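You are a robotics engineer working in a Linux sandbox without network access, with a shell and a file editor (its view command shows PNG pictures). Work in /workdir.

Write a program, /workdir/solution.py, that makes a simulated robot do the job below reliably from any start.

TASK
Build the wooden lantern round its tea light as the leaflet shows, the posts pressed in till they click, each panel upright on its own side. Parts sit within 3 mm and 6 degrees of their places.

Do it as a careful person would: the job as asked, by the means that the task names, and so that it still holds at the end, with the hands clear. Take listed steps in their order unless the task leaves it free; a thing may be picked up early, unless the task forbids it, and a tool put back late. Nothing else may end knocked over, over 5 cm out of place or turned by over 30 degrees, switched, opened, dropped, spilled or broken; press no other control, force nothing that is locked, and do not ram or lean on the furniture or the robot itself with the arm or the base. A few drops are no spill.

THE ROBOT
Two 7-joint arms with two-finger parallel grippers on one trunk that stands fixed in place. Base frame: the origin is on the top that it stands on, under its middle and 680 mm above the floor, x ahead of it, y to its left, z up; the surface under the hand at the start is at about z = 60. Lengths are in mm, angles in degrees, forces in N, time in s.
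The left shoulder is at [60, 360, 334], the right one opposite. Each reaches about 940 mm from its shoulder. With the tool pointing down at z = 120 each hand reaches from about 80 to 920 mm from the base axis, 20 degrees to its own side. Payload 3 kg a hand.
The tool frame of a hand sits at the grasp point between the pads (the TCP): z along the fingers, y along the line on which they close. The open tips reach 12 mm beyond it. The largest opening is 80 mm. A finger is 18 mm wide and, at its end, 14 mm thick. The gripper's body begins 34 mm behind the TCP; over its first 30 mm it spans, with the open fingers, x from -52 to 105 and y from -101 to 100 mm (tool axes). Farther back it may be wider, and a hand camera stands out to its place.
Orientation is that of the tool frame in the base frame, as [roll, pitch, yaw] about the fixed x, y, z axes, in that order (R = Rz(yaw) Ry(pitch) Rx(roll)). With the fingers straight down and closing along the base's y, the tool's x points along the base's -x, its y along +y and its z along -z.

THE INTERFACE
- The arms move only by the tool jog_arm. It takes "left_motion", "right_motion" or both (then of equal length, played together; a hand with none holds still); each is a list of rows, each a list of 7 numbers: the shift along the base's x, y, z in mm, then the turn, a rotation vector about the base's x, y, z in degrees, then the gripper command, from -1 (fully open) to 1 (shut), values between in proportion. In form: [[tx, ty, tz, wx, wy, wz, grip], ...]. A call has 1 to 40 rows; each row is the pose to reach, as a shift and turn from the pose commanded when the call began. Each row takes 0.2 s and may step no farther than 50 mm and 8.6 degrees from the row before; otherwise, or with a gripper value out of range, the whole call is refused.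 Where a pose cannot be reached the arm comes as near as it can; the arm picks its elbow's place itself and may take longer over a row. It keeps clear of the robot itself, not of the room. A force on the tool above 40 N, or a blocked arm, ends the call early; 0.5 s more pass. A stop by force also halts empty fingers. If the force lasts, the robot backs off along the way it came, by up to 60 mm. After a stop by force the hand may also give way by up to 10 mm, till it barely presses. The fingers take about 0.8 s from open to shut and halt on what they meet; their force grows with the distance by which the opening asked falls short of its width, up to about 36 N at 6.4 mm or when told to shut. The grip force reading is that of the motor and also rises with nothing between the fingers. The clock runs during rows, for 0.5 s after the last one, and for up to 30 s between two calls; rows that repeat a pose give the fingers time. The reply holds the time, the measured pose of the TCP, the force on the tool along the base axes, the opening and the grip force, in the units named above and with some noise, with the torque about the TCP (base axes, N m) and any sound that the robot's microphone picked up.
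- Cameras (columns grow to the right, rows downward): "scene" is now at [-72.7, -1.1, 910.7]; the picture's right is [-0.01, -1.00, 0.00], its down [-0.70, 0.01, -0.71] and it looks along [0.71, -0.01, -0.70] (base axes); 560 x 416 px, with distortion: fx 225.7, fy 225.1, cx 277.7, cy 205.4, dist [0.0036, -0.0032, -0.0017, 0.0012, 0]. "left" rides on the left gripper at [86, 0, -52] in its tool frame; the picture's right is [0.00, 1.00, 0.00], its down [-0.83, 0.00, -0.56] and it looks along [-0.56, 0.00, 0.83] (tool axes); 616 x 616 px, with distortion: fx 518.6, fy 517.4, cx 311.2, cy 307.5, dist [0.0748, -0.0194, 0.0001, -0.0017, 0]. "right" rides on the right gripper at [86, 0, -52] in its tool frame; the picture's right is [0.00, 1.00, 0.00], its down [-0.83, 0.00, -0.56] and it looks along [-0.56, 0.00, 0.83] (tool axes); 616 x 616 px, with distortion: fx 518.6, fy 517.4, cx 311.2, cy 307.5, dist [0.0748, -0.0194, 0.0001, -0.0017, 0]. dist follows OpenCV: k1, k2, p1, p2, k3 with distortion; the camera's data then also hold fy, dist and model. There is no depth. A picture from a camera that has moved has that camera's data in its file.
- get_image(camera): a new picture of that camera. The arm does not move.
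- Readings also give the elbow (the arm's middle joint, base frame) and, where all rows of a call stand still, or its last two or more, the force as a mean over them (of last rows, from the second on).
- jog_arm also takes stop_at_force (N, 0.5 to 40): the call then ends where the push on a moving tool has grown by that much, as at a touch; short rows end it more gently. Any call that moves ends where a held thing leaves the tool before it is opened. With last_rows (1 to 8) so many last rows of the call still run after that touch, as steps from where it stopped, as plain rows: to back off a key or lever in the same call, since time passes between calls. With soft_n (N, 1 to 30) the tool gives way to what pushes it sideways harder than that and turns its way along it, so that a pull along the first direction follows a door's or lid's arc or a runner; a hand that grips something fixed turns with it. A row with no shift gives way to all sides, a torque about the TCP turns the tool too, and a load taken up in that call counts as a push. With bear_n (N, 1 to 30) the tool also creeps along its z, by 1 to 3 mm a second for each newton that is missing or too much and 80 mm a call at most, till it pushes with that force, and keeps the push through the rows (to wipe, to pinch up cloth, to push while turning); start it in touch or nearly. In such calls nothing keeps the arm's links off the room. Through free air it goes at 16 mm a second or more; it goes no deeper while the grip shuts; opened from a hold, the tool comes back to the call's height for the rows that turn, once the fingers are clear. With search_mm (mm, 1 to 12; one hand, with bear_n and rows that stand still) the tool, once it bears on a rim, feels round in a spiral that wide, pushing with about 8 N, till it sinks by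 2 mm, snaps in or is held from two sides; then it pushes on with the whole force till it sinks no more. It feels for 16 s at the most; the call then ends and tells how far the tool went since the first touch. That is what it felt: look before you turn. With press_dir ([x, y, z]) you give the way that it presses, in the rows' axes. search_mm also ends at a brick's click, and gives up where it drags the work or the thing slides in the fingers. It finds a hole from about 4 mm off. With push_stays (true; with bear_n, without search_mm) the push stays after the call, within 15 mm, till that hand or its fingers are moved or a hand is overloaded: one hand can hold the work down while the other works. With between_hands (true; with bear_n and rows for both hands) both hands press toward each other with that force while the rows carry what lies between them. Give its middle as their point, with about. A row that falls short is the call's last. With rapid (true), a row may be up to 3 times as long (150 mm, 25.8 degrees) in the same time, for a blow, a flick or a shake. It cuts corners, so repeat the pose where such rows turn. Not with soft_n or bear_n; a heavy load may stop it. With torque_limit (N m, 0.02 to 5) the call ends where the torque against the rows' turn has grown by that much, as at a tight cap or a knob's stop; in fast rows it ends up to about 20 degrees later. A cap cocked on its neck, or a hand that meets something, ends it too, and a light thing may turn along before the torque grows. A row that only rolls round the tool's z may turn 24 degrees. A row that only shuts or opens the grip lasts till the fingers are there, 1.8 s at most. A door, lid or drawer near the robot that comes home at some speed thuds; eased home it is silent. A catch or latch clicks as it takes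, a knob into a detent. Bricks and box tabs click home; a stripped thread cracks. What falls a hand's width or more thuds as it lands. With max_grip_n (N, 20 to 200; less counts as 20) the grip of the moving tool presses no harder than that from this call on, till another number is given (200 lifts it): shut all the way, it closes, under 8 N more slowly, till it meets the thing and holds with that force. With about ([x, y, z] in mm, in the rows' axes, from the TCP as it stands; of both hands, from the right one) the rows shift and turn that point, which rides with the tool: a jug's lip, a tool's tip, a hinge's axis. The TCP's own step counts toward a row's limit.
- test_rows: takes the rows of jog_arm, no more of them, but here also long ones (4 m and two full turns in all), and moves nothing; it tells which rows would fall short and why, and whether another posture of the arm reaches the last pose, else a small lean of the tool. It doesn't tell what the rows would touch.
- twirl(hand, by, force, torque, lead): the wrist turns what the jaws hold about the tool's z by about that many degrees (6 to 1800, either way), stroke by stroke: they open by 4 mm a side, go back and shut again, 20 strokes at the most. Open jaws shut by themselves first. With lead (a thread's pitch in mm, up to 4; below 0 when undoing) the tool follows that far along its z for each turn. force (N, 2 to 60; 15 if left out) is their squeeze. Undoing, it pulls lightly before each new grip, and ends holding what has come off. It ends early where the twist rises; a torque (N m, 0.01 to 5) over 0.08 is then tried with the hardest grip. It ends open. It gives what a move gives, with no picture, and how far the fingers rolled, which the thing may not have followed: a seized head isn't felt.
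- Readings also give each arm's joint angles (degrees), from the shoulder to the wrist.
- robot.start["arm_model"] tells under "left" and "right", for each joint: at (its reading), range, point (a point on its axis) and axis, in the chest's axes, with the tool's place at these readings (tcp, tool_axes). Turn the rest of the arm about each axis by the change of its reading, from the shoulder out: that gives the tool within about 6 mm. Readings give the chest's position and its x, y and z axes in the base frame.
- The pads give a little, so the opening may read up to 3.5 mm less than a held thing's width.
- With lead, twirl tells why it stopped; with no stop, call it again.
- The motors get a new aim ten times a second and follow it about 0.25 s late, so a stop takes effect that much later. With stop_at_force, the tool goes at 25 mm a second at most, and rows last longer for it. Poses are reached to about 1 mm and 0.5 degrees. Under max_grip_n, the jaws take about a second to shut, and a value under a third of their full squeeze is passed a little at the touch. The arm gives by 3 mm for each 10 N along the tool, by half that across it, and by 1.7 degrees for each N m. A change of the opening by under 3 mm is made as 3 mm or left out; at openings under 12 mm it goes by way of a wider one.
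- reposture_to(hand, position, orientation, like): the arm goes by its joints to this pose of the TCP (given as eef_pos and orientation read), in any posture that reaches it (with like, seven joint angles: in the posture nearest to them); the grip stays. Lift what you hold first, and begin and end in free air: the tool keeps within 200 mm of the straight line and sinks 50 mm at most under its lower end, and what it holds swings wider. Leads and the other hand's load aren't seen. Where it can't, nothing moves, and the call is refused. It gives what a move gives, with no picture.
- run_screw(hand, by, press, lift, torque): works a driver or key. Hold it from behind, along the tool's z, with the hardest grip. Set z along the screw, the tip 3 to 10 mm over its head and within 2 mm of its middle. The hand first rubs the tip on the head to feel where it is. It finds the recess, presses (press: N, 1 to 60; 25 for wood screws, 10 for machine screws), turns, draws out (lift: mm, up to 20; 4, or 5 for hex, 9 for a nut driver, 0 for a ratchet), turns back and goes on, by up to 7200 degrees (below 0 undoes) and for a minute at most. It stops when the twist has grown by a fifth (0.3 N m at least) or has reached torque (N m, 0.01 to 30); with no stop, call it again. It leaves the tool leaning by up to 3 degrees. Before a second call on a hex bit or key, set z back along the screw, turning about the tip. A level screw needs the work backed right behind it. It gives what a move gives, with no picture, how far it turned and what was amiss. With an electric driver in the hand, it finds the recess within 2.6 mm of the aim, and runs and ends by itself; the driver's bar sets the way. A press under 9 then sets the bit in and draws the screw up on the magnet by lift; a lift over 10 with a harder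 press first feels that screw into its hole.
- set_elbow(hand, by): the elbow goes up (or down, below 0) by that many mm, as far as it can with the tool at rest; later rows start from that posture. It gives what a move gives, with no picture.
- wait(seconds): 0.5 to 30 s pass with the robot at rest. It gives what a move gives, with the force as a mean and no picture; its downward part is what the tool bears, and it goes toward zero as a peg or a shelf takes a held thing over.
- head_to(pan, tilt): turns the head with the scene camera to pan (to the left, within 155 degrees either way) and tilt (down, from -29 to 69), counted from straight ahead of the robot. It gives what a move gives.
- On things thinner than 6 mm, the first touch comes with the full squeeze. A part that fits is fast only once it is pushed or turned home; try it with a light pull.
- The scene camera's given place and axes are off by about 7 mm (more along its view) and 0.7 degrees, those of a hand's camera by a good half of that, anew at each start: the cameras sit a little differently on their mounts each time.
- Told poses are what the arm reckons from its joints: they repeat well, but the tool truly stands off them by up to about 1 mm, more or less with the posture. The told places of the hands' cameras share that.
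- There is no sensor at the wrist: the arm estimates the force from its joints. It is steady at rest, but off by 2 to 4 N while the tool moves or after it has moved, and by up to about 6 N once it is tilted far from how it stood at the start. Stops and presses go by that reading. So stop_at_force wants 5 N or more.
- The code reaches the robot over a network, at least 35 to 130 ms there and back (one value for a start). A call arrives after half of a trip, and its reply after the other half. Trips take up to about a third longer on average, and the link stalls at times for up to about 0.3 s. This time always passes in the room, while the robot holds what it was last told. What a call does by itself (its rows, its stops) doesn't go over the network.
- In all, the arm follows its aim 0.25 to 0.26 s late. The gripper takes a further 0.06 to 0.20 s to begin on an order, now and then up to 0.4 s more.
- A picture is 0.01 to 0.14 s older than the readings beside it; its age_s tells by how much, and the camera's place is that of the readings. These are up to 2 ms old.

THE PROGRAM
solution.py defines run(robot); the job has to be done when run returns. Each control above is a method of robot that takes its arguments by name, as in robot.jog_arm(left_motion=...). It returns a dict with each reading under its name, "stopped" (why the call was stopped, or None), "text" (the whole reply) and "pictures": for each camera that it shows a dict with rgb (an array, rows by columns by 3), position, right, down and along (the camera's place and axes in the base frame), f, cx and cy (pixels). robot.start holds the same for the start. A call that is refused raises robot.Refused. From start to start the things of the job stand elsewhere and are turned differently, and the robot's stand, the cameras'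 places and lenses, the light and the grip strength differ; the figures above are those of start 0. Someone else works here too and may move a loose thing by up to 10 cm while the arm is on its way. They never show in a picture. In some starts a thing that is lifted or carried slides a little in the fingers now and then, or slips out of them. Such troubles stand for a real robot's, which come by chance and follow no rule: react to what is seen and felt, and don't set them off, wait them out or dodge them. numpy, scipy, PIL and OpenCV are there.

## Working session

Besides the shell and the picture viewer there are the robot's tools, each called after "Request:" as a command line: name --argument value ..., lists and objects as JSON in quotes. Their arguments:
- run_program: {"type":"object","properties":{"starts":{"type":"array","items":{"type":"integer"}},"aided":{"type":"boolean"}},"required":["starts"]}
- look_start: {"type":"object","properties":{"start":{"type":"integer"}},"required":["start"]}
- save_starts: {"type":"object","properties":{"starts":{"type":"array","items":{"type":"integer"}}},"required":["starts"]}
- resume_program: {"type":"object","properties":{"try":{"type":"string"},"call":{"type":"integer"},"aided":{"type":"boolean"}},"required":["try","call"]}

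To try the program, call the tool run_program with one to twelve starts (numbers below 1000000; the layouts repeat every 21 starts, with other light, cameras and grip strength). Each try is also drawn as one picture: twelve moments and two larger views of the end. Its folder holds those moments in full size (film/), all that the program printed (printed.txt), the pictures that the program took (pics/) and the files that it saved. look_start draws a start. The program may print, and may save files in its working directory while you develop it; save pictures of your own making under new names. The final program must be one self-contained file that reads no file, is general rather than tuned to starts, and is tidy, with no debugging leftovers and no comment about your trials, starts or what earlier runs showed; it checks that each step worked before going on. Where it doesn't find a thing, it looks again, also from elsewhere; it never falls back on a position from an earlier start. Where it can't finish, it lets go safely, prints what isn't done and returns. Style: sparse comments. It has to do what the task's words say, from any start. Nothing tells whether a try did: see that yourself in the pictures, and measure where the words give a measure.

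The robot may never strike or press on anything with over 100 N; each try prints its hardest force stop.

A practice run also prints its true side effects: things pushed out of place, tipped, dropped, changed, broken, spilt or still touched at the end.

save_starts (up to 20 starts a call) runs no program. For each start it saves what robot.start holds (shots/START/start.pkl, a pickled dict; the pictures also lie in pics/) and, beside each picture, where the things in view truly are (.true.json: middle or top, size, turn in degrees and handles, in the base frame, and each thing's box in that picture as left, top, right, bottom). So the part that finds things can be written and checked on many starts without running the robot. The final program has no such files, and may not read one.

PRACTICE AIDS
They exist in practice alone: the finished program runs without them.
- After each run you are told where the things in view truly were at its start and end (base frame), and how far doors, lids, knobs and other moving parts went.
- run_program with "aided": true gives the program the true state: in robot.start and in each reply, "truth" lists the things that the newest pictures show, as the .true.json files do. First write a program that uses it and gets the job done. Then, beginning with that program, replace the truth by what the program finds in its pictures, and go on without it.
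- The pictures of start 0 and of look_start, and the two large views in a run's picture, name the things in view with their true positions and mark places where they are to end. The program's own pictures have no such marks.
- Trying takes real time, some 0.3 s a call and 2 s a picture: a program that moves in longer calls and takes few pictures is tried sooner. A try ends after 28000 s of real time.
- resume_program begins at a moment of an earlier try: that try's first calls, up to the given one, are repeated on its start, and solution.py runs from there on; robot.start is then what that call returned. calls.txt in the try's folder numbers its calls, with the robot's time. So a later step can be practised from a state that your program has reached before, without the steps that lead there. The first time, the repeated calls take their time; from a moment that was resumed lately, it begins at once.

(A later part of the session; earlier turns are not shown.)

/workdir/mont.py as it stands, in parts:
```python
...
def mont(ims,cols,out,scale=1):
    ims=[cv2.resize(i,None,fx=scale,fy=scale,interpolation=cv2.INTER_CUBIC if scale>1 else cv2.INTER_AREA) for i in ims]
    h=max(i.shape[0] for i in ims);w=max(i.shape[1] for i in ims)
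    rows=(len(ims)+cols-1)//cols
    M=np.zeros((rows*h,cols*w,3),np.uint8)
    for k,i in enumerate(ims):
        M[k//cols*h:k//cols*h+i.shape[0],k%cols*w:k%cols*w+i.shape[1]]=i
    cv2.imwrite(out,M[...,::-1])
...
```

Request:
run_program --starts '[267,268,269,270,271,272,273,274,275,276,277,278]'

```text
start 267: the program ran to its end; ended at 720 s after 528 calls; force stops 0; side effects: none; picture: runs/039_start267/film.png
truly, at the start (base frame, mm): lantern base middle [859.0, -31.0, 66.0], turned 79.0 degrees; battery tea light middle [725.0, -9.0, 78.0], turned -178.0 degrees; fir panel middle [638.0, 79.0, 109.0], turned 95.0 degrees; house panel middle [628.0, 182.0, 109.0], turned 95.0 degrees; star panel middle [669.0, -223.0, 109.0], turned 105.0 degrees; heart panel middle [642.0, -122.0, 109.0], turned 105.0 degrees; lantern roof middle [814.0, 223.0, 77.0], turned 179.0 degrees; corner post middle [844.0, -232.0, 118.0], turned 91.0 degrees; corner post middle [784.0, -234.0, 118.0], turned 91.0 degrees; corner post middle [842.0, -172.0, 118.0], turned 91.0 degrees; corner post middle [782.0, -174.0, 118.0], turned 91.0 degrees; leaflet middle [506.0, -650.0, 193.0], turned 90.0 degrees; leaflet middle [461.0, 8.0, 193.0], turned 89.0 degrees; panel holder middle [633.0, 131.0, 71.0], turned 95.0 degrees; foiled travel journal middle [485.0, -940.0, 67.0], turned 94.0 degrees; letter a type middle [683.0, -590.0, 72.0], turned 99.0 degrees
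truly, at the end (base frame, mm): lantern base middle [749.0, -27.0, 66.0], turned 81.0 degrees; heart panel middle [707.0, -21.0, 117.0], turned 80.0 degrees; lantern roof middle [748.0, -28.0, 179.0], turned 171.0 degrees; corner post middle [714.0, 21.0, 117.0], turned 81.0 degrees; corner post middle [783.0, -76.0, 117.0], turned 81.0 degrees; corner post middle [700.0, -62.0, 117.0], turned 81.0 degrees; corner post middle [797.0, 7.0, 117.0], turned 80.0 degrees; leaflet middle [506.0, -650.0, 193.0], turned 90.0 degrees
The lantern is built.

start 268: the program ran to its end; ended at 970 s after 651 calls; force stops 0; side effects: none; picture: runs/039_start268/film.png
truly, at the start (base frame, mm): lantern base middle [149.0, -5.0, 6.0], turned -127.0 degrees; battery tea light middle [221.0, -365.0, 18.0], turned -21.0 degrees; fir panel middle [443.0, -127.0, 49.0], turned -93.0 degrees; house panel middle [437.0, -231.0, 49.0], turned -93.0 degrees; star panel middle [378.0, 141.0, 49.0], turned -100.0 degrees; heart panel middle [360.0, 39.0, 49.0], turned -100.0 degrees; lantern roof middle [199.0, -209.0, 17.0], turned 7.0 degrees; corner post middle [204.0, 203.0, 58.0], turned -87.0 degrees; corner post middle [264.0, 207.0, 58.0], turned -87.0 degrees; corner post middle [207.0, 144.0, 58.0], turned -87.0 degrees; corner post middle [267.0, 147.0, 58.0], turned -87.0 degrees; leaflet middle [596.0, -1.0, 133.0], turned -89.0 degrees; panel holder middle [440.0, -179.0, 11.0], turned -93.0 degrees; letter t type middle [355.0, 360.0, 12.0], turned -97.0 degrees; brass heart middle [367.0, 420.0, 12.0], turned -86.0 degrees; panel holder middle [369.0, 90.0, 11.0], turned -100.0 degrees
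truly, at the end (base frame, mm): lantern base middle [310.0, -80.0, 6.0], turned -128.0 degrees; fir panel middle [277.0, -54.0, 57.0], turned -128.0 degrees; lantern roof middle [310.0, -81.0, 119.0], turned -38.0 degrees; corner post middle [369.0, -72.0, 57.0], turned 52.0 degrees; corner post middle [302.0, -21.0, 57.0], turned -127.0 degrees; corner post middle [318.0, -139.0, 57.0], turned -38.0 degrees; corner post middle [251.0, -88.0, 57.0], turned -38.0 degrees; leaflet middle [544.0, 600.0, 133.0], turned -90.0 degrees
Setback: the post slipped out of the fingers.
Setback: the fir slipped out of the fingers.
Setback: the fir did not go into its seat.
The lantern is built.

start 269: the program ran to its end; ended at 1473 s after 912 calls; force stops 0; side effects: none; picture: runs/039_start269/film.png
truly, at the start (base frame, mm): lantern base middle [856.0, 55.0, 66.0], turned 142.0 degrees; battery tea light middle [644.0, 31.0, 78.0], turned 56.0 degrees; fir panel middle [631.0, 144.0, 109.0], turned 86.0 degrees; house panel middle [638.0, 248.0, 109.0], turned 86.0 degrees; star panel middle [632.0, -233.0, 109.0], turned 91.0 degrees; heart panel middle [630.0, -129.0, 109.0], turned 91.0 degrees; lantern roof middle [835.0, 289.0, 77.0], turned -99.0 degrees; corner post middle [787.0, -173.0, 118.0], turned 106.0 degrees; corner post middle [730.0, -191.0, 118.0], turned 106.0 degrees; corner post middle [770.0, -116.0, 118.0], turned 106.0 degrees; corner post middle [713.0, -133.0, 118.0], turned 106.0 degrees; leaflet middle [469.0, 12.0, 193.0], turned 93.0 degrees; panel holder middle [634.0, 196.0, 71.0], turned 86.0 degrees; panel holder middle [631.0, -181.0, 71.0], turned 91.0 degrees; letter t type middle [695.0, -410.0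, 72.0], turned 83.0 degrees; post holder middle [750.0, -153.0, 71.0], turned 106.0 degrees
truly, at the end (base frame, mm): lantern base middle [647.0, -7.0, 66.0], turned 95.0 degrees; fir panel middle [605.0, -11.0, 117.0], turned -85.0 degrees; lantern roof middle [647.0, -7.0, 179.0], turned -85.0 degrees; corner post middle [685.0, 39.0, 117.0], turned 95.0 degrees; corner post middle [692.0, -45.0, 117.0], turned 5.0 degrees; corner post middle [601.0, 31.0, 117.0], turned 96.0 degrees; corner post middle [609.0, -52.0, 117.0], turned 95.0 degrees; leaflet middle [506.0, -650.0, 193.0], turned 90.0 degrees
Setback: the post slipped out of the fingers.
Setback: the fir slipped out of the fingers.
Setback: the fir slipped out of the fingers.
Setback: the house slipped out of the fingers.
The lantern is built.

start 270: the program ran to its end; ended at 680 s after 495 calls; force stops 0; side effects: none; picture: runs/039_start270/film.png
truly, at the start (base frame, mm): lantern base middle [155.0, -144.0, 6.0], turned 25.0 degrees; battery tea light middle [194.0, -7.0, 18.0], turned 120.0 degrees; fir panel middle [419.0, -231.0, 49.0], turned -96.0 degrees; house panel middle [408.0, -334.0, 49.0], turned -96.0 degrees; star panel middle [399.0, 94.0, 49.0], turned -119.0 degrees; heart panel middle [348.0, 3.0, 49.0], turned -119.0 degrees; lantern roof middle [271.0, -325.0, 17.0], turned -22.0 degrees; corner post middle [190.0, 203.0, 58.0], turned -127.0 degrees; corner post middle [238.0, 167.0, 58.0], turned -127.0 degrees; corner post middle [154.0, 154.0, 58.0], turned -127.0 degrees; corner post middle [202.0, 119.0, 58.0], turned -127.0 degrees; panel holder middle [414.0, -283.0, 11.0], turned -96.0 degrees; leaflet middle [592.0,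 -119.0, 133.0], turned -86.0 degrees; panel holder middle [374.0, 49.0, 11.0], turned -119.0 degrees
truly, at the end (base frame, mm): lantern base middle [230.0, -40.0, 6.0], turned 23.0 degrees; fir panel middle [248.0, -79.0, 57.0], turned -157.0 degrees; star panel middle [192.0, -57.0, 57.0], turned -67.0 degrees; lantern roof middle [230.0, -40.0, 119.0], turned -157.0 degrees; corner post middle [286.0, -63.0, 57.0], turned -66.0 degrees; corner post middle [208.0, -95.0, 57.0], turned -67.0 degrees; corner post middle [253.0, 15.0, 57.0], turned -67.0 degrees; corner post middle [175.0, -18.0, 57.0], turned -157.0 degrees; leaflet middle [544.0, 600.0, 133.0], turned -90.0 degrees
The lantern is built.

start 271: the program ran to its end; ended at 672 s after 493 calls; force stops 0; side effects: none; picture: runs/039_start271/film.png
truly, at the start (base frame, mm): lantern base middle [196.0, -96.0, 6.0], turned -61.0 degrees; battery tea light middle [366.0, -149.0, 18.0], turned 1.0 degrees; fir panel middle [435.0, -257.0, 49.0], turned -88.0 degrees; house panel middle [439.0, -361.0, 49.0], turned -88.0 degrees; star panel middle [371.0, 214.0, 49.0], turned -75.0 degrees; heart panel middle [399.0, 114.0, 49.0], turned -75.0 degrees; lantern roof middle [281.0, -273.0, 17.0], turned -47.0 degrees; corner post middle [136.0, 120.0, 58.0], turned -53.0 degrees; corner post middle [184.0, 156.0, 58.0], turned -53.0 degrees; corner post middle [173.0, 72.0, 58.0], turned -53.0 degrees; corner post middle [220.0, 109.0, 58.0], turned -53.0 degrees; panel holder middle [437.0, -309.0, 11.0], turned -88.0 degrees; leaflet middle [600.0, -51.0, 133.0], turned -87.0 degrees; panel holder middle [385.0, 164.0, 11.0], turned -75.0 degrees
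truly, at the end (base frame, mm): lantern base middle [375.0, -35.0, 6.0], turned -59.0 degrees; house panel middle [353.0, 2.0, 57.0], turned 31.0 degrees; heart panel middle [339.0, -56.0, 57.0], turned -59.0 degrees; lantern roof middle [375.0, -35.0, 119.0], turned 31.0 degrees; corner post middle [432.0, -49.0, 57.0], turned 31.0 degrees; corner post middle [317.0, -20.0, 57.0], turned -60.0 degrees; corner post middle [389.0, 23.0, 57.0], turned -59.0 degrees; corner post middle [360.0, -92.0, 57.0], turned -59.0 degrees; leaflet middle [544.0, 600.0, 133.0], turned -90.0 degrees
The lantern is built.

start 272: the program ran to its end; ended at 651 s after 502 calls; force stops 0; side effects: none; picture: runs/039_start272/film.png
truly, at the start (base frame, mm): lantern base middle [851.0, -40.0, 66.0], turned 44.0 degrees; battery tea light middle [815.0, 112.0, 78.0], turned -16.0 degrees; fir panel middle [635.0, 216.0, 109.0], turned 101.0 degrees; house panel middle [615.0, 318.0, 109.0], turned 101.0 degrees; star panel middle [602.0, -190.0, 109.0], turned 89.0 degrees; heart panel middle [604.0, -86.0, 109.0], turned 89.0 degrees; lantern roof middle [831.0, 254.0, 77.0], turned 157.0 degrees; corner post middle [782.0, -239.0, 118.0], turned 86.0 degrees; corner post middle [722.0, -235.0, 118.0], turned 86.0 degrees; corner post middle [787.0, -179.0, 118.0], turned 86.0 degrees; corner post middle [727.0, -175.0, 118.0], turned 86.0 degrees; letter t type middle [695.0, -410.0, 72.0], turned 83.0 degrees; brass heart middle [683.0, -470.0, 72.0], turned 94.0 degrees; panel holder middle [625.0, 267.0, 71.0], turned 101.0 degrees; letter f type middle [695.0, -530.0, 72.0], turned 87.0 degrees; letter e type middle [795.0, -400.0, 72.0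], turned 99.0 degrees
truly, at the end (base frame, mm): lantern base middle [661.0, 24.0, 66.0], turned 35.0 degrees; house panel middle [637.0, 59.0, 117.0], turned 35.0 degrees; heart panel middle [627.0, 0.0, 117.0], turned 125.0 degrees; lantern roof middle [661.0, 24.0, 179.0], turned 125.0 degrees; corner post middle [602.0, 35.0, 117.0], turned 124.0 degrees; corner post middle [719.0, 14.0, 117.0], turned 125.0 degrees; corner post middle [650.0, -34.0, 117.0], turned 125.0 degrees; corner post middle [671.0, 83.0, 117.0], turned 125.0 degrees; leaflet middle [506.0, -650.0, 193.0], turned 90.0 degrees
The lantern is built.

start 273: the program ran to its end; ended at 658 s after 492 calls; force stops 0; side effects: none; picture: runs/039_start273/film.png
truly, at the start (base frame, mm): lantern base middle [876.0, 58.0, 66.0], turned 86.0 degrees; battery tea light middle [664.0, -14.0, 78.0], turned 26.0 degrees; fir panel middle [622.0, 153.0, 109.0], turned 96.0 degrees; house panel middle [612.0, 257.0, 109.0], turned 96.0 degrees; star panel middle [663.0, -257.0, 109.0], turned 111.0 degrees; heart panel middle [625.0, -160.0, 109.0], turned 111.0 degrees; lantern roof middle [841.0, 255.0, 77.0], turned -40.0 degrees; corner post middle [838.0, -247.0, 118.0], turned 93.0 degrees; corner post middle [778.0, -250.0, 118.0], turned 93.0 degrees; corner post middle [835.0, -187.0, 118.0], turned 93.0 degrees; corner post middle [775.0, -190.0, 118.0], turned 93.0 degrees; leaflet middle [506.0, -650.0, 193.0], turned 90.0 degrees; foiled travel journal middle [485.0, -940.0, 67.0], turned 94.0 degrees; panel holder middle [617.0, 205.0, 71.0], turned 96.0 degrees; leaflet middle [456.0, -40.0, 193.0], turned 93.0 degrees; letter a type middle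 [683.0, -590.0, 72.0], turned 99.0 degrees
truly, at the end (base frame, mm): lantern base middle [719.0, 51.0, 66.0], turned 61.0 degrees; star panel middle [699.0, 15.0, 117.0], turned 151.0 degrees; heart panel middle [682.0, 72.0, 117.0], turned 61.0 degrees; lantern roof middle [719.0, 52.0, 179.0], turned -29.0 degrees; corner post middle [735.0, -6.0, 117.0], turned 152.0 degrees; corner post middle [776.0, 68.0, 117.0], turned 61.0 degrees; corner post middle [662.0, 35.0, 117.0], turned 151.0 degrees; corner post middle [703.0, 108.0, 117.0], turned 150.0 degrees; leaflet middle [506.0, -650.0, 193.0], turned 90.0 degrees
The lantern is built.

start 274: the program ran to its end; ended at 768 s after 526 calls; force stops 0; side effects: none; picture: runs/039_start274/film.png
truly, at the start (base frame, mm): lantern base middle [176.0, -39.0, 6.0], turned 126.0 degrees; battery tea light middle [409.0, -80.0, 18.0], turned -34.0 degrees; fir panel middle [457.0, -185.0, 49.0], turned -95.0 degrees; house panel middle [448.0, -289.0, 49.0], turned -95.0 degrees; star panel middle [380.0, 179.0, 49.0], turned -74.0 degrees; heart panel middle [408.0, 79.0, 49.0], turned -74.0 degrees; lantern roof middle [228.0, -218.0, 17.0], turned -103.0 degrees; corner post middle [177.0, 159.0, 58.0], turned -68.0 degrees; corner post middle [233.0, 182.0, 58.0], turned -68.0 degrees; corner post middle [200.0, 104.0, 58.0], turned -68.0 degrees; corner post middle [255.0, 126.0, 58.0], turned -68.0 degrees; panel holder middle [394.0, 129.0, 11.0], turned -74.0 degrees; panel holder middle [452.0, -237.0, 11.0], turned -95.0 degrees; letter t type middle [355.0, 360.0, 12.0], turned -97.0 degrees; leaflet middle [614.0, -60.0, 133.0], turned -90.0 degrees; brass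 heart middle [367.0, 420.0, 12.0], turned -86.0 degrees
truly, at the end (base frame, mm): lantern base middle [386.0, -88.0, 6.0], turned 127.0 degrees; fir panel middle [353.0, -114.0, 57.0], turned -53.0 degrees; star panel middle [360.0, -55.0, 57.0], turned -143.0 degrees; lantern roof middle [385.0, -88.0, 119.0], turned -53.0 degrees; corner post middle [394.0, -29.0, 57.0], turned -142.0 degrees; corner post middle [378.0, -147.0, 57.0], turned -143.0 degrees; corner post middle [445.0, -96.0, 57.0], turned -143.0 degrees; corner post middle [327.0, -80.0, 57.0], turned -53.0 degrees; leaflet middle [544.0, 600.0, 133.0], turned -90.0 degrees
Setback: the post slipped out of the fingers.
The lantern is built.

start 275: the program ran to its end; ended at 618 s after 478 calls; force stops 0; side effects: none; picture: runs/039_start275/film.png
truly, at the start (base frame, mm): lantern base middle [776.0, 89.0, 66.0], turned -64.0 degrees; battery tea light middle [641.0, 2.0, 78.0], turned -134.0 degrees; fir panel middle [624.0, 174.0, 109.0], turned 98.0 degrees; house panel middle [610.0, 278.0, 109.0], turned 98.0 degrees; star panel middle [601.0, -218.0, 109.0], turned 87.0 degrees; heart panel middle [607.0, -114.0, 109.0], turned 87.0 degrees; lantern roof middle [832.0, 257.0, 77.0], turned -157.0 degrees; corner post middle [802.0, -242.0, 118.0], turned 103.0 degrees; corner post middle [744.0, -255.0, 118.0], turned 103.0 degrees; corner post middle [789.0, -183.0, 118.0], turned 103.0 degrees; corner post middle [730.0, -197.0, 118.0], turned 103.0 degrees; panel holder middle [617.0, 226.0, 71.0], turned 98.0 degrees; panel holder middle [604.0, -166.0, 71.0], turned 87.0 degrees; post holder middle [766.0, -219.0, 71.0], turned 103.0 degrees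; leaflet middle [436.0, 10.0, 193.0], turned 90.0 degrees; letter t type middle [695.0, -410.0, 72.0], turned 83.0 degrees
truly, at the end (base frame, mm): lantern base middle [627.0, 29.0, 66.0], turned -67.0 degrees; heart panel middle [588.0, 12.0, 117.0], turned 113.0 degrees; lantern roof middle [626.0, 29.0, 179.0], turned -157.0 degrees; corner post middle [605.0, -26.0, 117.0], turned 113.0 degrees; corner post middle [649.0, 84.0, 117.0], turned 114.0 degrees; corner post middle [682.0, 7.0, 117.0], turned 115.0 degrees; corner post middle [572.0, 51.0, 117.0], turned -66.0 degrees; leaflet middle [506.0, -650.0, 193.0], turned 90.0 degrees
The lantern is built.

start 276: the program ran to its end; ended at 1089 s after 720 calls; force stops 0; side effects: none; picture: runs/039_start276/film.png
truly, at the start (base frame, mm): lantern base middle [197.0, -19.0, 6.0], turned -132.0 degrees; battery tea light middle [402.0, -55.0, 18.0], turned -21.0 degrees; fir panel middle [423.0, -222.0, 49.0], turned -122.0 degrees; house panel middle [367.0, -310.0, 49.0], turned -122.0 degrees; star panel middle [367.0, 234.0, 49.0], turned -83.0 degrees; heart panel middle [379.0, 131.0, 49.0], turned -83.0 degrees; lantern roof middle [218.0, -228.0, 17.0], turned -103.0 degrees; corner post middle [166.0, 205.0, 58.0], turned -101.0 degrees; corner post middle [225.0, 194.0, 58.0], turned -101.0 degrees; corner post middle [155.0, 146.0, 58.0], turned -101.0 degrees; corner post middle [214.0, 135.0, 58.0], turned -101.0 degrees; leaflet middle [609.0, -70.0, 133.0], turned -90.0 degrees; panel holder middle [373.0, 183.0, 11.0], turned -83.0 degrees; panel holder middle [395.0, -266.0, 11.0], turned -122.0 degrees; letter t type middle [355.0, 360.0, 12.0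], turned -97.0 degrees; brass heart middle [367.0, 420.0, 12.0], turned -86.0 degrees
truly, at the end (base frame, mm): lantern base middle [196.0, -23.0, 6.0], turned -132.0 degrees; house panel middle [227.0, -50.0, 57.0], turned -131.0 degrees; star panel middle [164.0, 5.0, 57.0], turned -131.0 degrees; lantern roof middle [196.0, -22.0, 119.0], turned 138.0 degrees; corner post middle [255.0, -19.0, 57.0], turned -43.0 degrees; corner post middle [192.0, 37.0, 57.0], turned -131.0 degrees; corner post middle [199.0, -82.0, 57.0], turned -41.0 degrees; corner post middle [137.0, -26.0, 57.0], turned 48.0 degrees; leaflet middle [544.0, 600.0, 133.0], turned -90.0 degrees
Setback: the post slipped out of the fingers.
Setback: the fir has slid in the fingers.
Setback: the fir is not where it was.
Setback: the fir is not where it was.
Setback: the fir is not where it was.
Setback: the house is not where it was.
Setback: the house is not where it was.
Setback: the house is not where it was.
Setback: the roof slipped out of the fingers.
The lantern is built.

start 277: the program ran to its end; ended at 754 s after 554 calls; force stops 0; side effects: none; picture: runs/039_start277/film.png
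truly, at the start (base frame, mm): lantern base middle [253.0, -35.0, 6.0], turned 78.0 degrees; battery tea light middle [445.0, -28.0, 18.0], turned -86.0 degrees; fir panel middle [387.0, -196.0, 49.0], turned -106.0 degrees; house panel middle [358.0, -296.0, 49.0], turned -106.0 degrees; star panel middle [367.0, 225.0, 49.0], turned -78.0 degrees; heart panel middle [389.0, 124.0, 49.0], turned -78.0 degrees; lantern roof middle [182.0, -210.0, 17.0], turned 165.0 degrees; corner post middle [211.0, 183.0, 58.0], turned -82.0 degrees; corner post middle [270.0, 191.0, 58.0], turned -82.0 degrees; corner post middle [219.0, 124.0, 58.0], turned -82.0 degrees; corner post middle [278.0, 132.0, 58.0], turned -82.0 degrees; leaflet middle [594.0, -69.0, 133.0], turned -85.0 degrees; letter t type middle [355.0, 360.0, 12.0], turned -97.0 degrees; brass heart middle [367.0, 420.0, 12.0], turned -86.0 degrees; panel holder middle [378.0, 174.0, 11.0], turned -78.0 degrees; panel holder middle [372.0, -246.0, 11.0], turned -106.0 degrees
truly, at the end (base frame, mm): lantern base middle [254.0, -36.0, 6.0], turned 78.0 degrees; fir panel middle [213.0, -27.0, 57.0], turned -102.0 degrees; heart panel middle [295.0, -45.0, 57.0], turned -102.0 degrees; lantern roof middle [254.0, -36.0, 119.0], turned 168.0 degrees; corner post middle [304.0, -3.0, 57.0], turned -102.0 degrees; corner post middle [204.0, -69.0, 57.0], turned -12.0 degrees; corner post middle [287.0, -85.0, 57.0], turned -12.0 degrees; corner post middle [221.0, 14.0, 57.0], turned -102.0 degrees; leaflet middle [544.0, 600.0, 133.0], turned -90.0 degrees
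Setback: the post slipped out of the fingers.
Setback: the star slipped out of the fingers.
The lantern is built.

start 278: the program ran to its end; ended at 615 s after 465 calls; force stops 0; side effects: none; picture: runs/039_start278/film.png
truly, at the start (base frame, mm): lantern base middle [308.0, -84.0, 6.0], turned 84.0 degrees; battery tea light middle [437.0, -86.0, 18.0], turned 117.0 degrees; fir panel middle [438.0, -237.0, 49.0], turned -102.0 degrees; house panel middle [416.0, -339.0, 49.0], turned -102.0 degrees; star panel middle [450.0, 139.0, 49.0], turned -91.0 degrees; heart panel middle [449.0, 35.0, 49.0], turned -91.0 degrees; lantern roof middle [162.0, -208.0, 17.0], turned 91.0 degrees; corner post middle [261.0, 93.0, 58.0], turned -70.0 degrees; corner post middle [318.0, 113.0, 58.0], turned -70.0 degrees; corner post middle [282.0, 36.0, 58.0], turned -70.0 degrees; corner post middle [339.0, 57.0, 58.0], turned -70.0 degrees; panel holder middle [450.0, 87.0, 11.0], turned -91.0 degrees; leaflet middle [604.0, -79.0, 133.0], turned -88.0 degrees; post holder middle [300.0, 75.0, 11.0], turned -70.0 degrees; panel holder middle [427.0, -288.0, 11.0], turned -102.0 degrees; letter t type middle [355.0, 360.0, 12.0], turned -97.0 degrees
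truly, at the end (base frame, mm): lantern base middle [309.0, -83.0, 6.0], turned 84.0 degrees; fir panel middle [351.0, -88.0, 57.0], turned -96.0 degrees; heart panel middle [267.0, -79.0, 57.0], turned -96.0 degrees; lantern roof middle [309.0, -83.0, 119.0], turned -6.0 degrees; corner post middle [355.0, -46.0, 57.0], turned -96.0 degrees; corner post middle [346.0, -129.0, 57.0], turned -96.0 degrees; corner post middle [263.0, -121.0, 57.0], turned -96.0 degrees; corner post middle [271.0, -37.0, 57.0], turned -96.0 degrees; leaflet middle [544.0, 600.0, 133.0], turned -90.0 degrees
The lantern is built.
```

```bash
cd /workdir && md5sum solution.py && ls runs/039_start276 runs/039_start276/film && cat runs/039_start276/printed.txt && ls runs/039_start276/pics | wc -l && ls runs/039_start276/pics | tail -8 && cat mont.py | head -40
```

```text
e1df165a880292b2e25a4b433c738c66  solution.py
runs/039_start276:
calls.txt
film
film.png
pics
printed.txt
solution.py

runs/039_start276/film:
00_0s.png
01_54s.png
02_103s.png
03_148s.png
04_209s.png
05_260s.png
06_360s.png
07_445s.png
08_616s.png
09_855s.png
10_947s.png
11_1089s.png
Setback: the post slipped out of the fingers.
Setback: the fir has slid in the fingers.
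Setback: the fir is not where it was.
Setback: the fir is not where it was.
Setback: the fir is not where it was.
Setback: the house is not where it was.
Setback: the house is not where it was.
Setback: the house is not where it was.
Setback: the roof slipped out of the fingers.
The lantern is built.
292
749_left.json
749_left.png
752_left.json
752_left.png
757_left.json
757_left.png
770_left.json
770_left.png
import pickle,sys,cv2,numpy as np
def mont(ims,cols,out,scale=1):
    ims=[cv2.resize(i,None,fx=scale,fy=scale,interpolation=cv2.INTER_CUBIC if scale>1 else cv2.INTER_AREA) for i in ims]
    h=max(i.shape[0] for i in ims);w=max(i.shape[1] for i in ims)
    rows=(len(ims)+cols-1)//cols
    M=np.zeros((rows*h,cols*w,3),np.uint8)
    for k,i in enumerate(ims):
        M[k//cols*h:k//cols*h+i.shape[0],k%cols*w:k%cols*w+i.shape[1]]=i
    cv2.imwrite(out,M[...,::-1])
if __name__=='__main__':
    cam=sys.argv[1]; ims=[]
    for s in sys.argv[3:]:
        d=pickle.load(open(f'shots/{s}/start.pkl','rb'))
        i=d['pictures'][cam]['rgb'].copy(); cv2.putText(i,s,(5,25),0,0.9,(255,255,0),2); ims.append(i)
    mont(ims,3,sys.argv[2])
```

View /workdir/runs/039_start276/film.png

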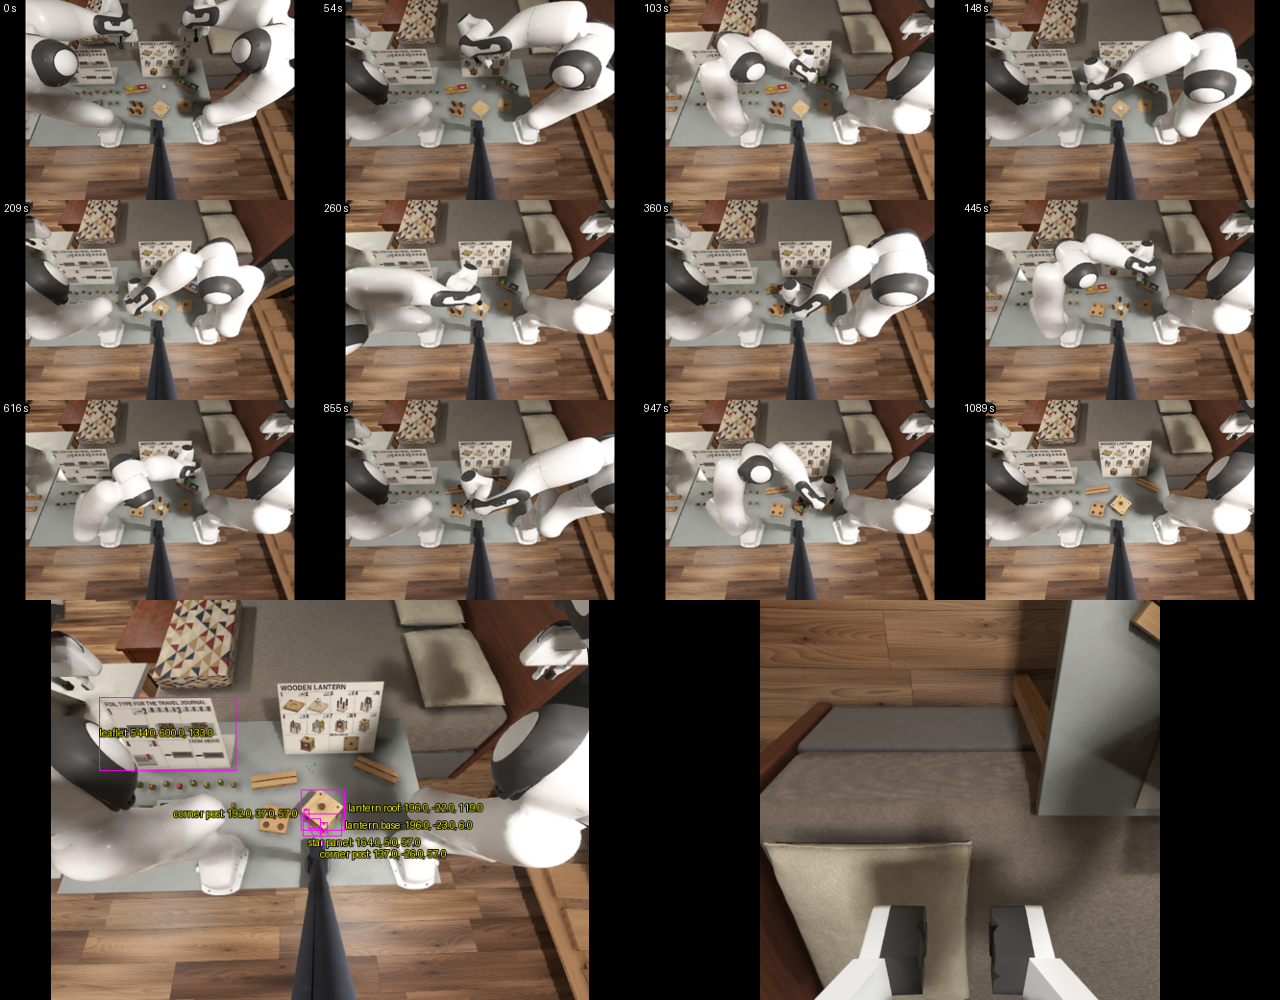

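```bash
cd /workdir && cat src/e_world.py && head -3 runs/039_start276/calls.txt | cut -c1-250 && wc -l runs/039_start276/calls.txt
```

```text
# ---------------------------------------------------------------- what is known of the table

AREA = (90, -480), (1020, 480)
FALL_AREA = (30, -620), (1050, 620)
WIDE_AREA = (250, -850), (850, 850)
HOLDER_FLOOR = {"post": 5.0, **{name: 4.0 for name in PANELS}}
KIT = ("leaflet", "leaflet", "post holder", "panel holder", "panel holder", "base", "roof", "tea light", *PANELS,
       *["post"] * 4)
LANDINGS = {  # height and tilt in which a round or flat part may come to rest
    "tea light": [(10, 0), (22, 0), (8, 25), (19, 90), (31, 90), (25, 134), (37, 134)],
    "roof": [(12, 0), (22, 0), (106, 0), (12, 12), (25, 25), (40, 43), (52, 62), (58, 78), (60, 102), (55, 120),
             (33, 149), (34, 180)],
}
FAIR, GOOD = 0.33, 0.6


def merit(views, thing, others):
    """How well a thing fits the pictures; the colour tests may mislead for one that leans."""
    share, count = match(views, thing, others)
    colour = max(colour_match(views, thing, others), ramp(share, 0.55, 0.72) * (lean_of(thing.T) > 30))
    overlap = sum(thing.holds(other.cloud, -1.5).sum() for other in others
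                  if thing.fallen and norm(other.at - thing.at) < 220)
    return share * colour * min(count / 25, 1) * ramp(overlap, 40, 24)


def settle(views, thing, others, shift=6.0, angle=6.0):
    """Refines the place of a thing, which stays level unless it has fallen; gives its merit there."""
    before = thing.T
    if thing.fallen:
        for scale in 1, 0.4:
            snap(views, thing, others, free_twists(thing, scale * shift, scale * angle))
            fit(views, thing, others, [2, 2, 2, 2, 2, 2])
    else:
        snap(views, thing, others, flat_twists(shift, angle * (thing.shape.period > 0)))
        fit(views, thing, others, [4, 4, 0.4, 0.1, 0.1, 3])
    if not thing.shape.period:
        thing.T = thing.T @ pose(yaw=yaw_of(inv(thing.T) @ before))
    return merit(views, thing, others)


def end_for_end(thing):
    middle = thing.shape.middle
    return thing.T @ pose(middle, axes=turn(Y * 180)) @ pose(-middle)


class World:
    def __init__(self):
        self.z, self.things = 0.0, []

    def all(self, kind):
        return [thing for thing in self.things if thing.kind == kind and not thing.lost]

    def but(self, *left_out):
        return [thing for thing in self.things if thing not in left_out and not thing.lost]

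    def put(self, thing, T):
        """Moves a thing, and with it the fallen parts that lie on it."""
        for part in self.but(thing):
            over = np.abs(apply(inv(thing.T), part.middle)[:2]).max() < 58
            if part.fallen and not thing.fallen and over and part.cloud[:, 2].min() > self.z + 6:
                part.T = T @ inv(thing.T) @ part.T
        thing.T = T

    def find_table(self, views):
        ground, heights = Ground(views, *AREA, 5.0), np.arange(-90, 181, 15.0)
        scores = [sum(score for kind in ("base", "roof")
                      for score, _ in ground.search(SHAPES[kind], pose(Z * z), 90, 1)) for z in heights]
        self.z = heights[np.argmax(gaussian_filter1d(scores, 0.7))]

    def complete(self):
        leaflets = [thing for thing in self.all("leaflet") if abs(thing.at[1]) < AREA[1][1]]
        return leaflets and all(len(self.all(kind)) == KIT.count(kind) for kind in KIT if kind != "leaflet")

    def guesses(self, views, thing, reach):
        kind, shape, raised = thing.kind, thing.shape, HOLDER_FLOOR.get(thing.kind, 0)
        low, high = WIDE_AREA if kind == "leaflet" else FALL_AREA if thing.fallen else AREA
        if reach:
            low, high = np.clip(np.clip(thing.middle[:2], low, high) + [[-reach], [reach]], *FALL_AREA)
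        ground = Ground(views, low, high, 4.0 if kind == "leaflet" else 3.0, self.but(thing) if thing.fallen else ())
        if kind == "post":
            found = [holder.T @ pose([*hole, raised]) for holder in self.all("post holder") for hole in rectangle(30)]
        else:
            found = [T for _, T in ground.search(shape, pose(Z * (self.z + raised)), shape.period, 5)]
        period = 90 if kind == "lantern" else shape.period or 1
        found = [T @ pose(yaw=period * round((yaw_of(thing.T) - yaw_of(T)) / period)) for T in found]
        if kind == "lantern":
            return [T @ pose(yaw=side) for T in found[:3] for side in (0, 90, -90, 180)]
        if thing.fallen and kind in LANDINGS:
            for z, tilt in LANDINGS[kind]:
                rest = pose(Z * (self.z + z), axes=turn(X * tilt))
                found += [T for _, T in ground.search(shape, rest, 360 if tilt else shape.period, 3)]
        elif thing.fallen:
            top = self.z + (200 if reach else 135)
            for T in fill_hue(views, kind, self.but(thing), np.r_[low, self.z - 3], np.r_[high, top]):
                level_side = np.degrees(np.arctan2(T[2, 1], T[2, 0]))
                found += [T @ pose(yaw=level_side + roll) for roll in (0, 22, 45, 68)] if kind == "post" else [T]
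        return found

    def candidates(self, views, thing, reach, least, also=()):
        """The thing at each distinct place where it fits the pictures better than `least`, the best one first."""
        others, found, distinct = self.but(thing), [], []
        for n, T in enumerate([*also, *self.guesses(views, thing, reach)]):
            trial = Thing(thing.kind, T, thing.shape)
            trial.fallen = thing.fallen
            if not any(other.holds(trial.middle[None], [4, 4, 0]).any() or norm(other.middle - trial.middle) < 25
                       and other.kind == trial.kind for other in others):
                score = settle(views, trial, others)
                if 0.6 * FAIR < score < 0.8:
                    score = settle(views, trial, others)
                found.append((score - 0.02 * (n > 0), trial))
        for score, trial in sorted(found, key=lambda pair: -pair[0]):
            if score > least and all(norm(trial.middle - other.middle) > 25 for other in distinct):
                distinct.append(trial)
                note('   find', thing.kind, score, trial.middle, trial.T[:3, 2], yaw_of(trial.T))
        return distinct

    def find(self, views, thing, reach=None, least=FAIR, also=()):
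        found = self.candidates(views, thing, reach, least, also)
        if found:
            thing.T, thing.lost = found[0].T, False
        return bool(found)

    def refine_fallen(self, thing, close, far, last):
        """Fits a fallen part closely and tells its ends apart; one that still stands has hardly turned over."""
        others, views, results = self.but(thing), close + far, []
        self.find(views, thing, 70, also=[thing.T])
        settle(views, thing, others, 3, 3)
        for T in [thing.T, end_for_end(thing)] if thing.kind in HUES else [thing.T]:
            thing.T = T
            fit(views, thing, others, [1, 1, 1, 1, 1, 1])
            results.append((match(views, thing, others)[0] + 0.08 * thing.T[2, 2] * last[2, 2], thing.T))
        note('   ends', [r[0] for r in results], colour_match(views, thing, others), merit(close, thing, others), thing.middle)
        thing.T = max(results, key=lambda result: result[0])[1]
        thing.views, thing.lost = views, merit(close, thing, others) < 0.5
        thing.tumbled |= not thing.lost and lean_of(thing.T) > 30

    def review(self, views, held):
        """Follows the things in plain sight that fit the pictures clearly better somewhere else."""
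        for thing in self.but(*held):
            others, trial = self.but(thing), Thing(thing.kind, thing.T, thing.shape)
            edges = len(thing.shape.edges)
            if not thing.fallen and edges and match(views, trial, others)[1] > 0.2 * edges + 20:
                score = settle(views, trial, others)
                note('   review', thing.kind, score, match(views, trial, others)[1], offset(thing.T, trial.T))
                if score < FAIR:
                    self.find(views, thing, 110, max(score + 0.25, 0.5))

    def track(self, views, thing, shift):
        """Refines the thing's place; makes sure from the newest picture that it has not been moved."""
        before, others = thing.T, self.but(thing)
        settle(views, thing, others, shift, shift)
        if thing.fallen:
            fit(views[-1:], thing, others, [0.3] * 6, reaches=(5, 3, 2, 1.5))
        share, count = match(views[-1:], thing, others)
        note('track', thing.kind, share, count, offset(before, thing.T), thing.at, yaw_of(thing.T))
        if count < 15 or share > GOOD:
            return
        rivals = [] if thing.fallen else self.candidates(views[-1:], thing, 60, max(share + 0.15, FAIR))
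        if rivals and np.prod(match(views[-1:], rivals[0], others)) > 0.7 * share * count:
            thing.T = rivals[0].T
            thing.lost = norm(offset(before, thing.T)) > 10
        else:
            thing.lost = share < FAIR
        if thing.lost:
            raise Trouble(f"the {thing.kind} is not where it was")
1 2.6 s jog_arm
2 5.3 s reposture_to
3 6.7 s reposture_to
720 runs/039_start276/calls.txt
```

```bash
cd /workdir && awk '{print}' runs/039_start276/calls.txt | cut -c1-110 | sed -n '300,470p' | grep -v wait | head -130; ls runs/039_start276/pics/*.png | xargs -n1 basename | tr '\n' ' '
```

```text
300 441.1 s get_image
301 444.6 s jog_arm
303 445.7 s get_image
304 447.8 s jog_arm
306 448.9 s get_image
307 450.7 s jog_arm
308 451.8 s jog_arm
309 452.6 s jog_arm
310 453.5 s jog_arm
311 455.5 s jog_arm
312 457.1 s jog_arm
313 459.3 s jog_arm
314 461.9 s reposture_to
315 462.9 s jog_arm
316 465.9 s reposture_to
317 470.5 s jog_arm
318 471.9 s jog_arm
319 472.9 s jog_arm
320 474.5 s jog_arm
321 476.6 s reposture_to
323 477.8 s get_image
324 480.1 s reposture_to
326 481.3 s get_image
327 484.9 s reposture_to
329 486.0 s get_image
330 489.2 s reposture_to
331 492.2 s reposture_to
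333 493.4 s get_image
334 496.9 s jog_arm
335 500.4 s reposture_to
337 501.6 s get_image
338 504.6 s jog_arm
340 505.7 s get_image
341 508.0 s jog_arm
343 509.2 s get_image
344 511.0 s jog_arm
345 513.4 s reposture_to
347 514.5 s get_image
348 517.0 s reposture_to
350 518.1 s get_image
351 521.7 s reposture_to
353 522.9 s get_image
354 526.0 s reposture_to
355 528.9 s reposture_to
357 530.1 s get_image
358 534.5 s reposture_to
360 535.6 s get_image
361 538.7 s jog_arm
363 539.9 s get_image
364 542.1 s reposture_to
366 543.3 s get_image
367 545.7 s reposture_to
369 546.9 s get_image
370 550.5 s reposture_to
372 551.7 s get_image
373 554.8 s reposture_to
374 557.7 s reposture_to
376 558.9 s get_image
377 563.0 s reposture_to
379 564.2 s get_image
380 567.3 s jog_arm
382 568.4 s get_image
383 570.2 s reposture_to
384 573.0 s reposture_to
385 575.9 s reposture_to
386 578.2 s reposture_to
388 579.4 s get_image
389 582.8 s reposture_to
391 584.0 s get_image
392 585.1 s reposture_to
393 587.5 s reposture_to
395 588.7 s get_image
396 592.2 s reposture_to
397 595.5 s reposture_to
399 596.6 s get_image
400 602.6 s reposture_to
401 605.4 s reposture_to
402 607.8 s reposture_to
403 609.5 s reposture_to
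405 610.6 s get_image
406 613.3 s jog_arm
408 614.4 s get_image
409 616.5 s jog_arm
411 617.7 s get_image
412 619.6 s jog_arm
413 620.8 s jog_arm
414 622.7 s jog_arm
415 624.3 s jog_arm
416 626.5 s jog_arm
417 628.9 s reposture_to
419 630.0 s get_image
420 631.6 s jog_arm
422 632.8 s get_image
423 634.1 s jog_arm
424 634.9 s jog_arm
425 635.7 s jog_arm
427 636.8 s get_image
428 637.8 s jog_arm
429 638.5 s jog_arm
430 639.3 s jog_arm
431 640.1 s jog_arm
432 640.9 s jog_arm
433 641.7 s jog_arm
434 642.4 s jog_arm
435 646.4 s jog_arm
436 647.6 s jog_arm
437 648.6 s jog_arm
438 649.7 s jog_arm
440 650.9 s get_image
441 652.1 s jog_arm
442 654.8 s reposture_to
443 656.2 s reposture_to
445 657.4 s get_image
446 661.0 s reposture_to
447 663.1 s reposture_to
448 665.3 s reposture_to
450 666.4 s get_image
451 669.8 s reposture_to
453 671.0 s get_image
454 673.5 s reposture_to
456 674.7 s get_image
457 678.4 s reposture_to
458 681.9 s reposture_to
460 683.1 s get_image
461 688.9 s reposture_to
462 691.9 s reposture_to
463 694.2 s reposture_to
465 695.3 s get_image
466 698.1 s reposture_to
467 701.0 s reposture_to
000_left.png 000_right.png 000_scene.png 006_left.png 010_left.png 013_left.png 017_left.png 022_right.png 025_right.png 029_right.png 032_right.png 036_right.png 039_right.png 046_left.png 049_left.png 054_left.png 058_left.png 061_left.png 072_left.png 075_left.png 079_left.png 093_left.png 102_right.png 105_right.png 109_right.png 121_right.png 125_right.png 128_right.png 142_right.png 148_right.png 151_right.png 154_right.png 169_left.png 172_left.png 176_left.png 180_left.png 184_left.png 187_left.png 192_left.png 199_left.png 202_left.png 205_left.png 216_left.png 220_left.png 225_left.png 236_left.png 244_right.png 247_right.png 251_right.png 261_right.png 265_right.png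 268_right.png 283_right.png 288_right.png 291_right.png 294_right.png 303_right.png 306_right.png 311_right.png 327_right.png 335_left.png 339_left.png 342_left.png 360_left.png 363_left.png 366_left.png 370_left.png 375_left.png 378_left.png 381_left.png 385_left.png 388_left.png 391_left.png 396_left.png 399_left.png 402_left.png 405_left.png 408_left.png 411_left.png 416_left.png 419_left.png 422_left.png 428_right.png 431_right.png 436_right.png 440_right.png 446_left.png 449_left.png 453_left.png 461_left.png 464_left.png 469_left.png 483_left.png 488_left.png 493_right.png 496_right.png 499_right.png 503_right.png 509_left.png 514_right.png 517_right.png 520_right.png 524_right.png 530_left.png 535_right.png 538_right.png 541_right.png 545_right.png 551_left.png 554_left.png 557_left.png 567_left.png 570_left.png 575_left.png 590_left.png 597_right.png 600_right.png 603_right.png 613_right.png 617_right.png 620_right.png 634_right.png 638_right.png 641_right.png 644_right.png 654_right.png 658_right.png 663_right.png 677_right.png 685_left.png 688_left.png 691_left.png 705_right.png 708_right.png 711_right.png 715_right.png 722_left.png 725_left.png 728_left.png 732_left.png 735_left.png 738_left.png 749_left.png 752_left.png 757_left.png 770_left.png 
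```

```bash
cd /workdir && cat > m3.py <<'E'
import sys,cv2,glob,numpy as np
from mont import mont
d=sys.argv[1]; lo,hi=int(sys.argv[2]),int(sys.argv[3]); ims=[]
for f in sorted(glob.glob(f'runs/{d}/pics/*.png')):
    n=int(f.split('/')[-1][:3])
    if lo<=n<=hi:
        i=cv2.imread(f)[...,::-1].copy(); cv2.putText(i,f.split('/')[-1],(5,45),0,1.4,(255,255,0),3); ims.append(i)
mont(ims,int(sys.argv[4]),'v/m3.png',float(sys.argv[5]))
E
python m3.py 039_start276 335 453 6 0.42
```

```text
(no output)
```

View /workdir/v/m3.png

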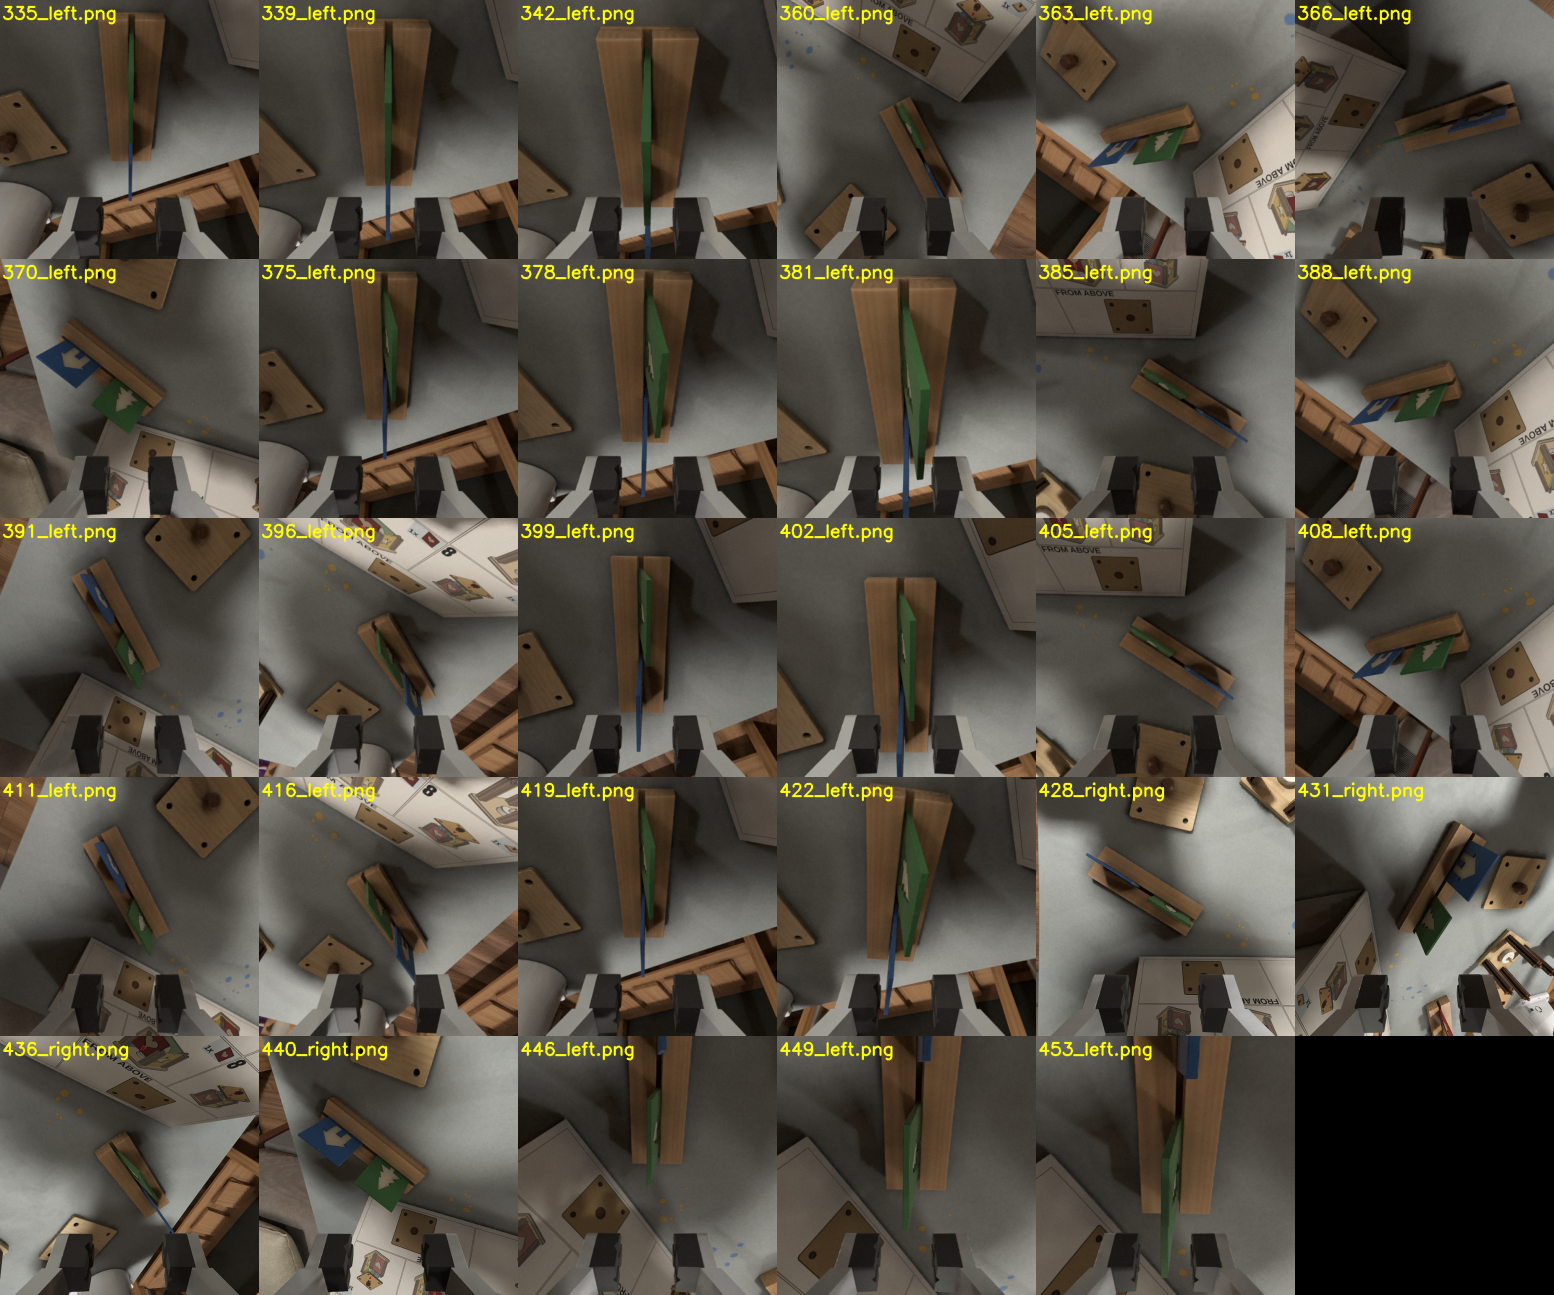

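```bash
cd /workdir && python m3.py 039_start276 483 575 6 0.42
```

```text
(no output)
```

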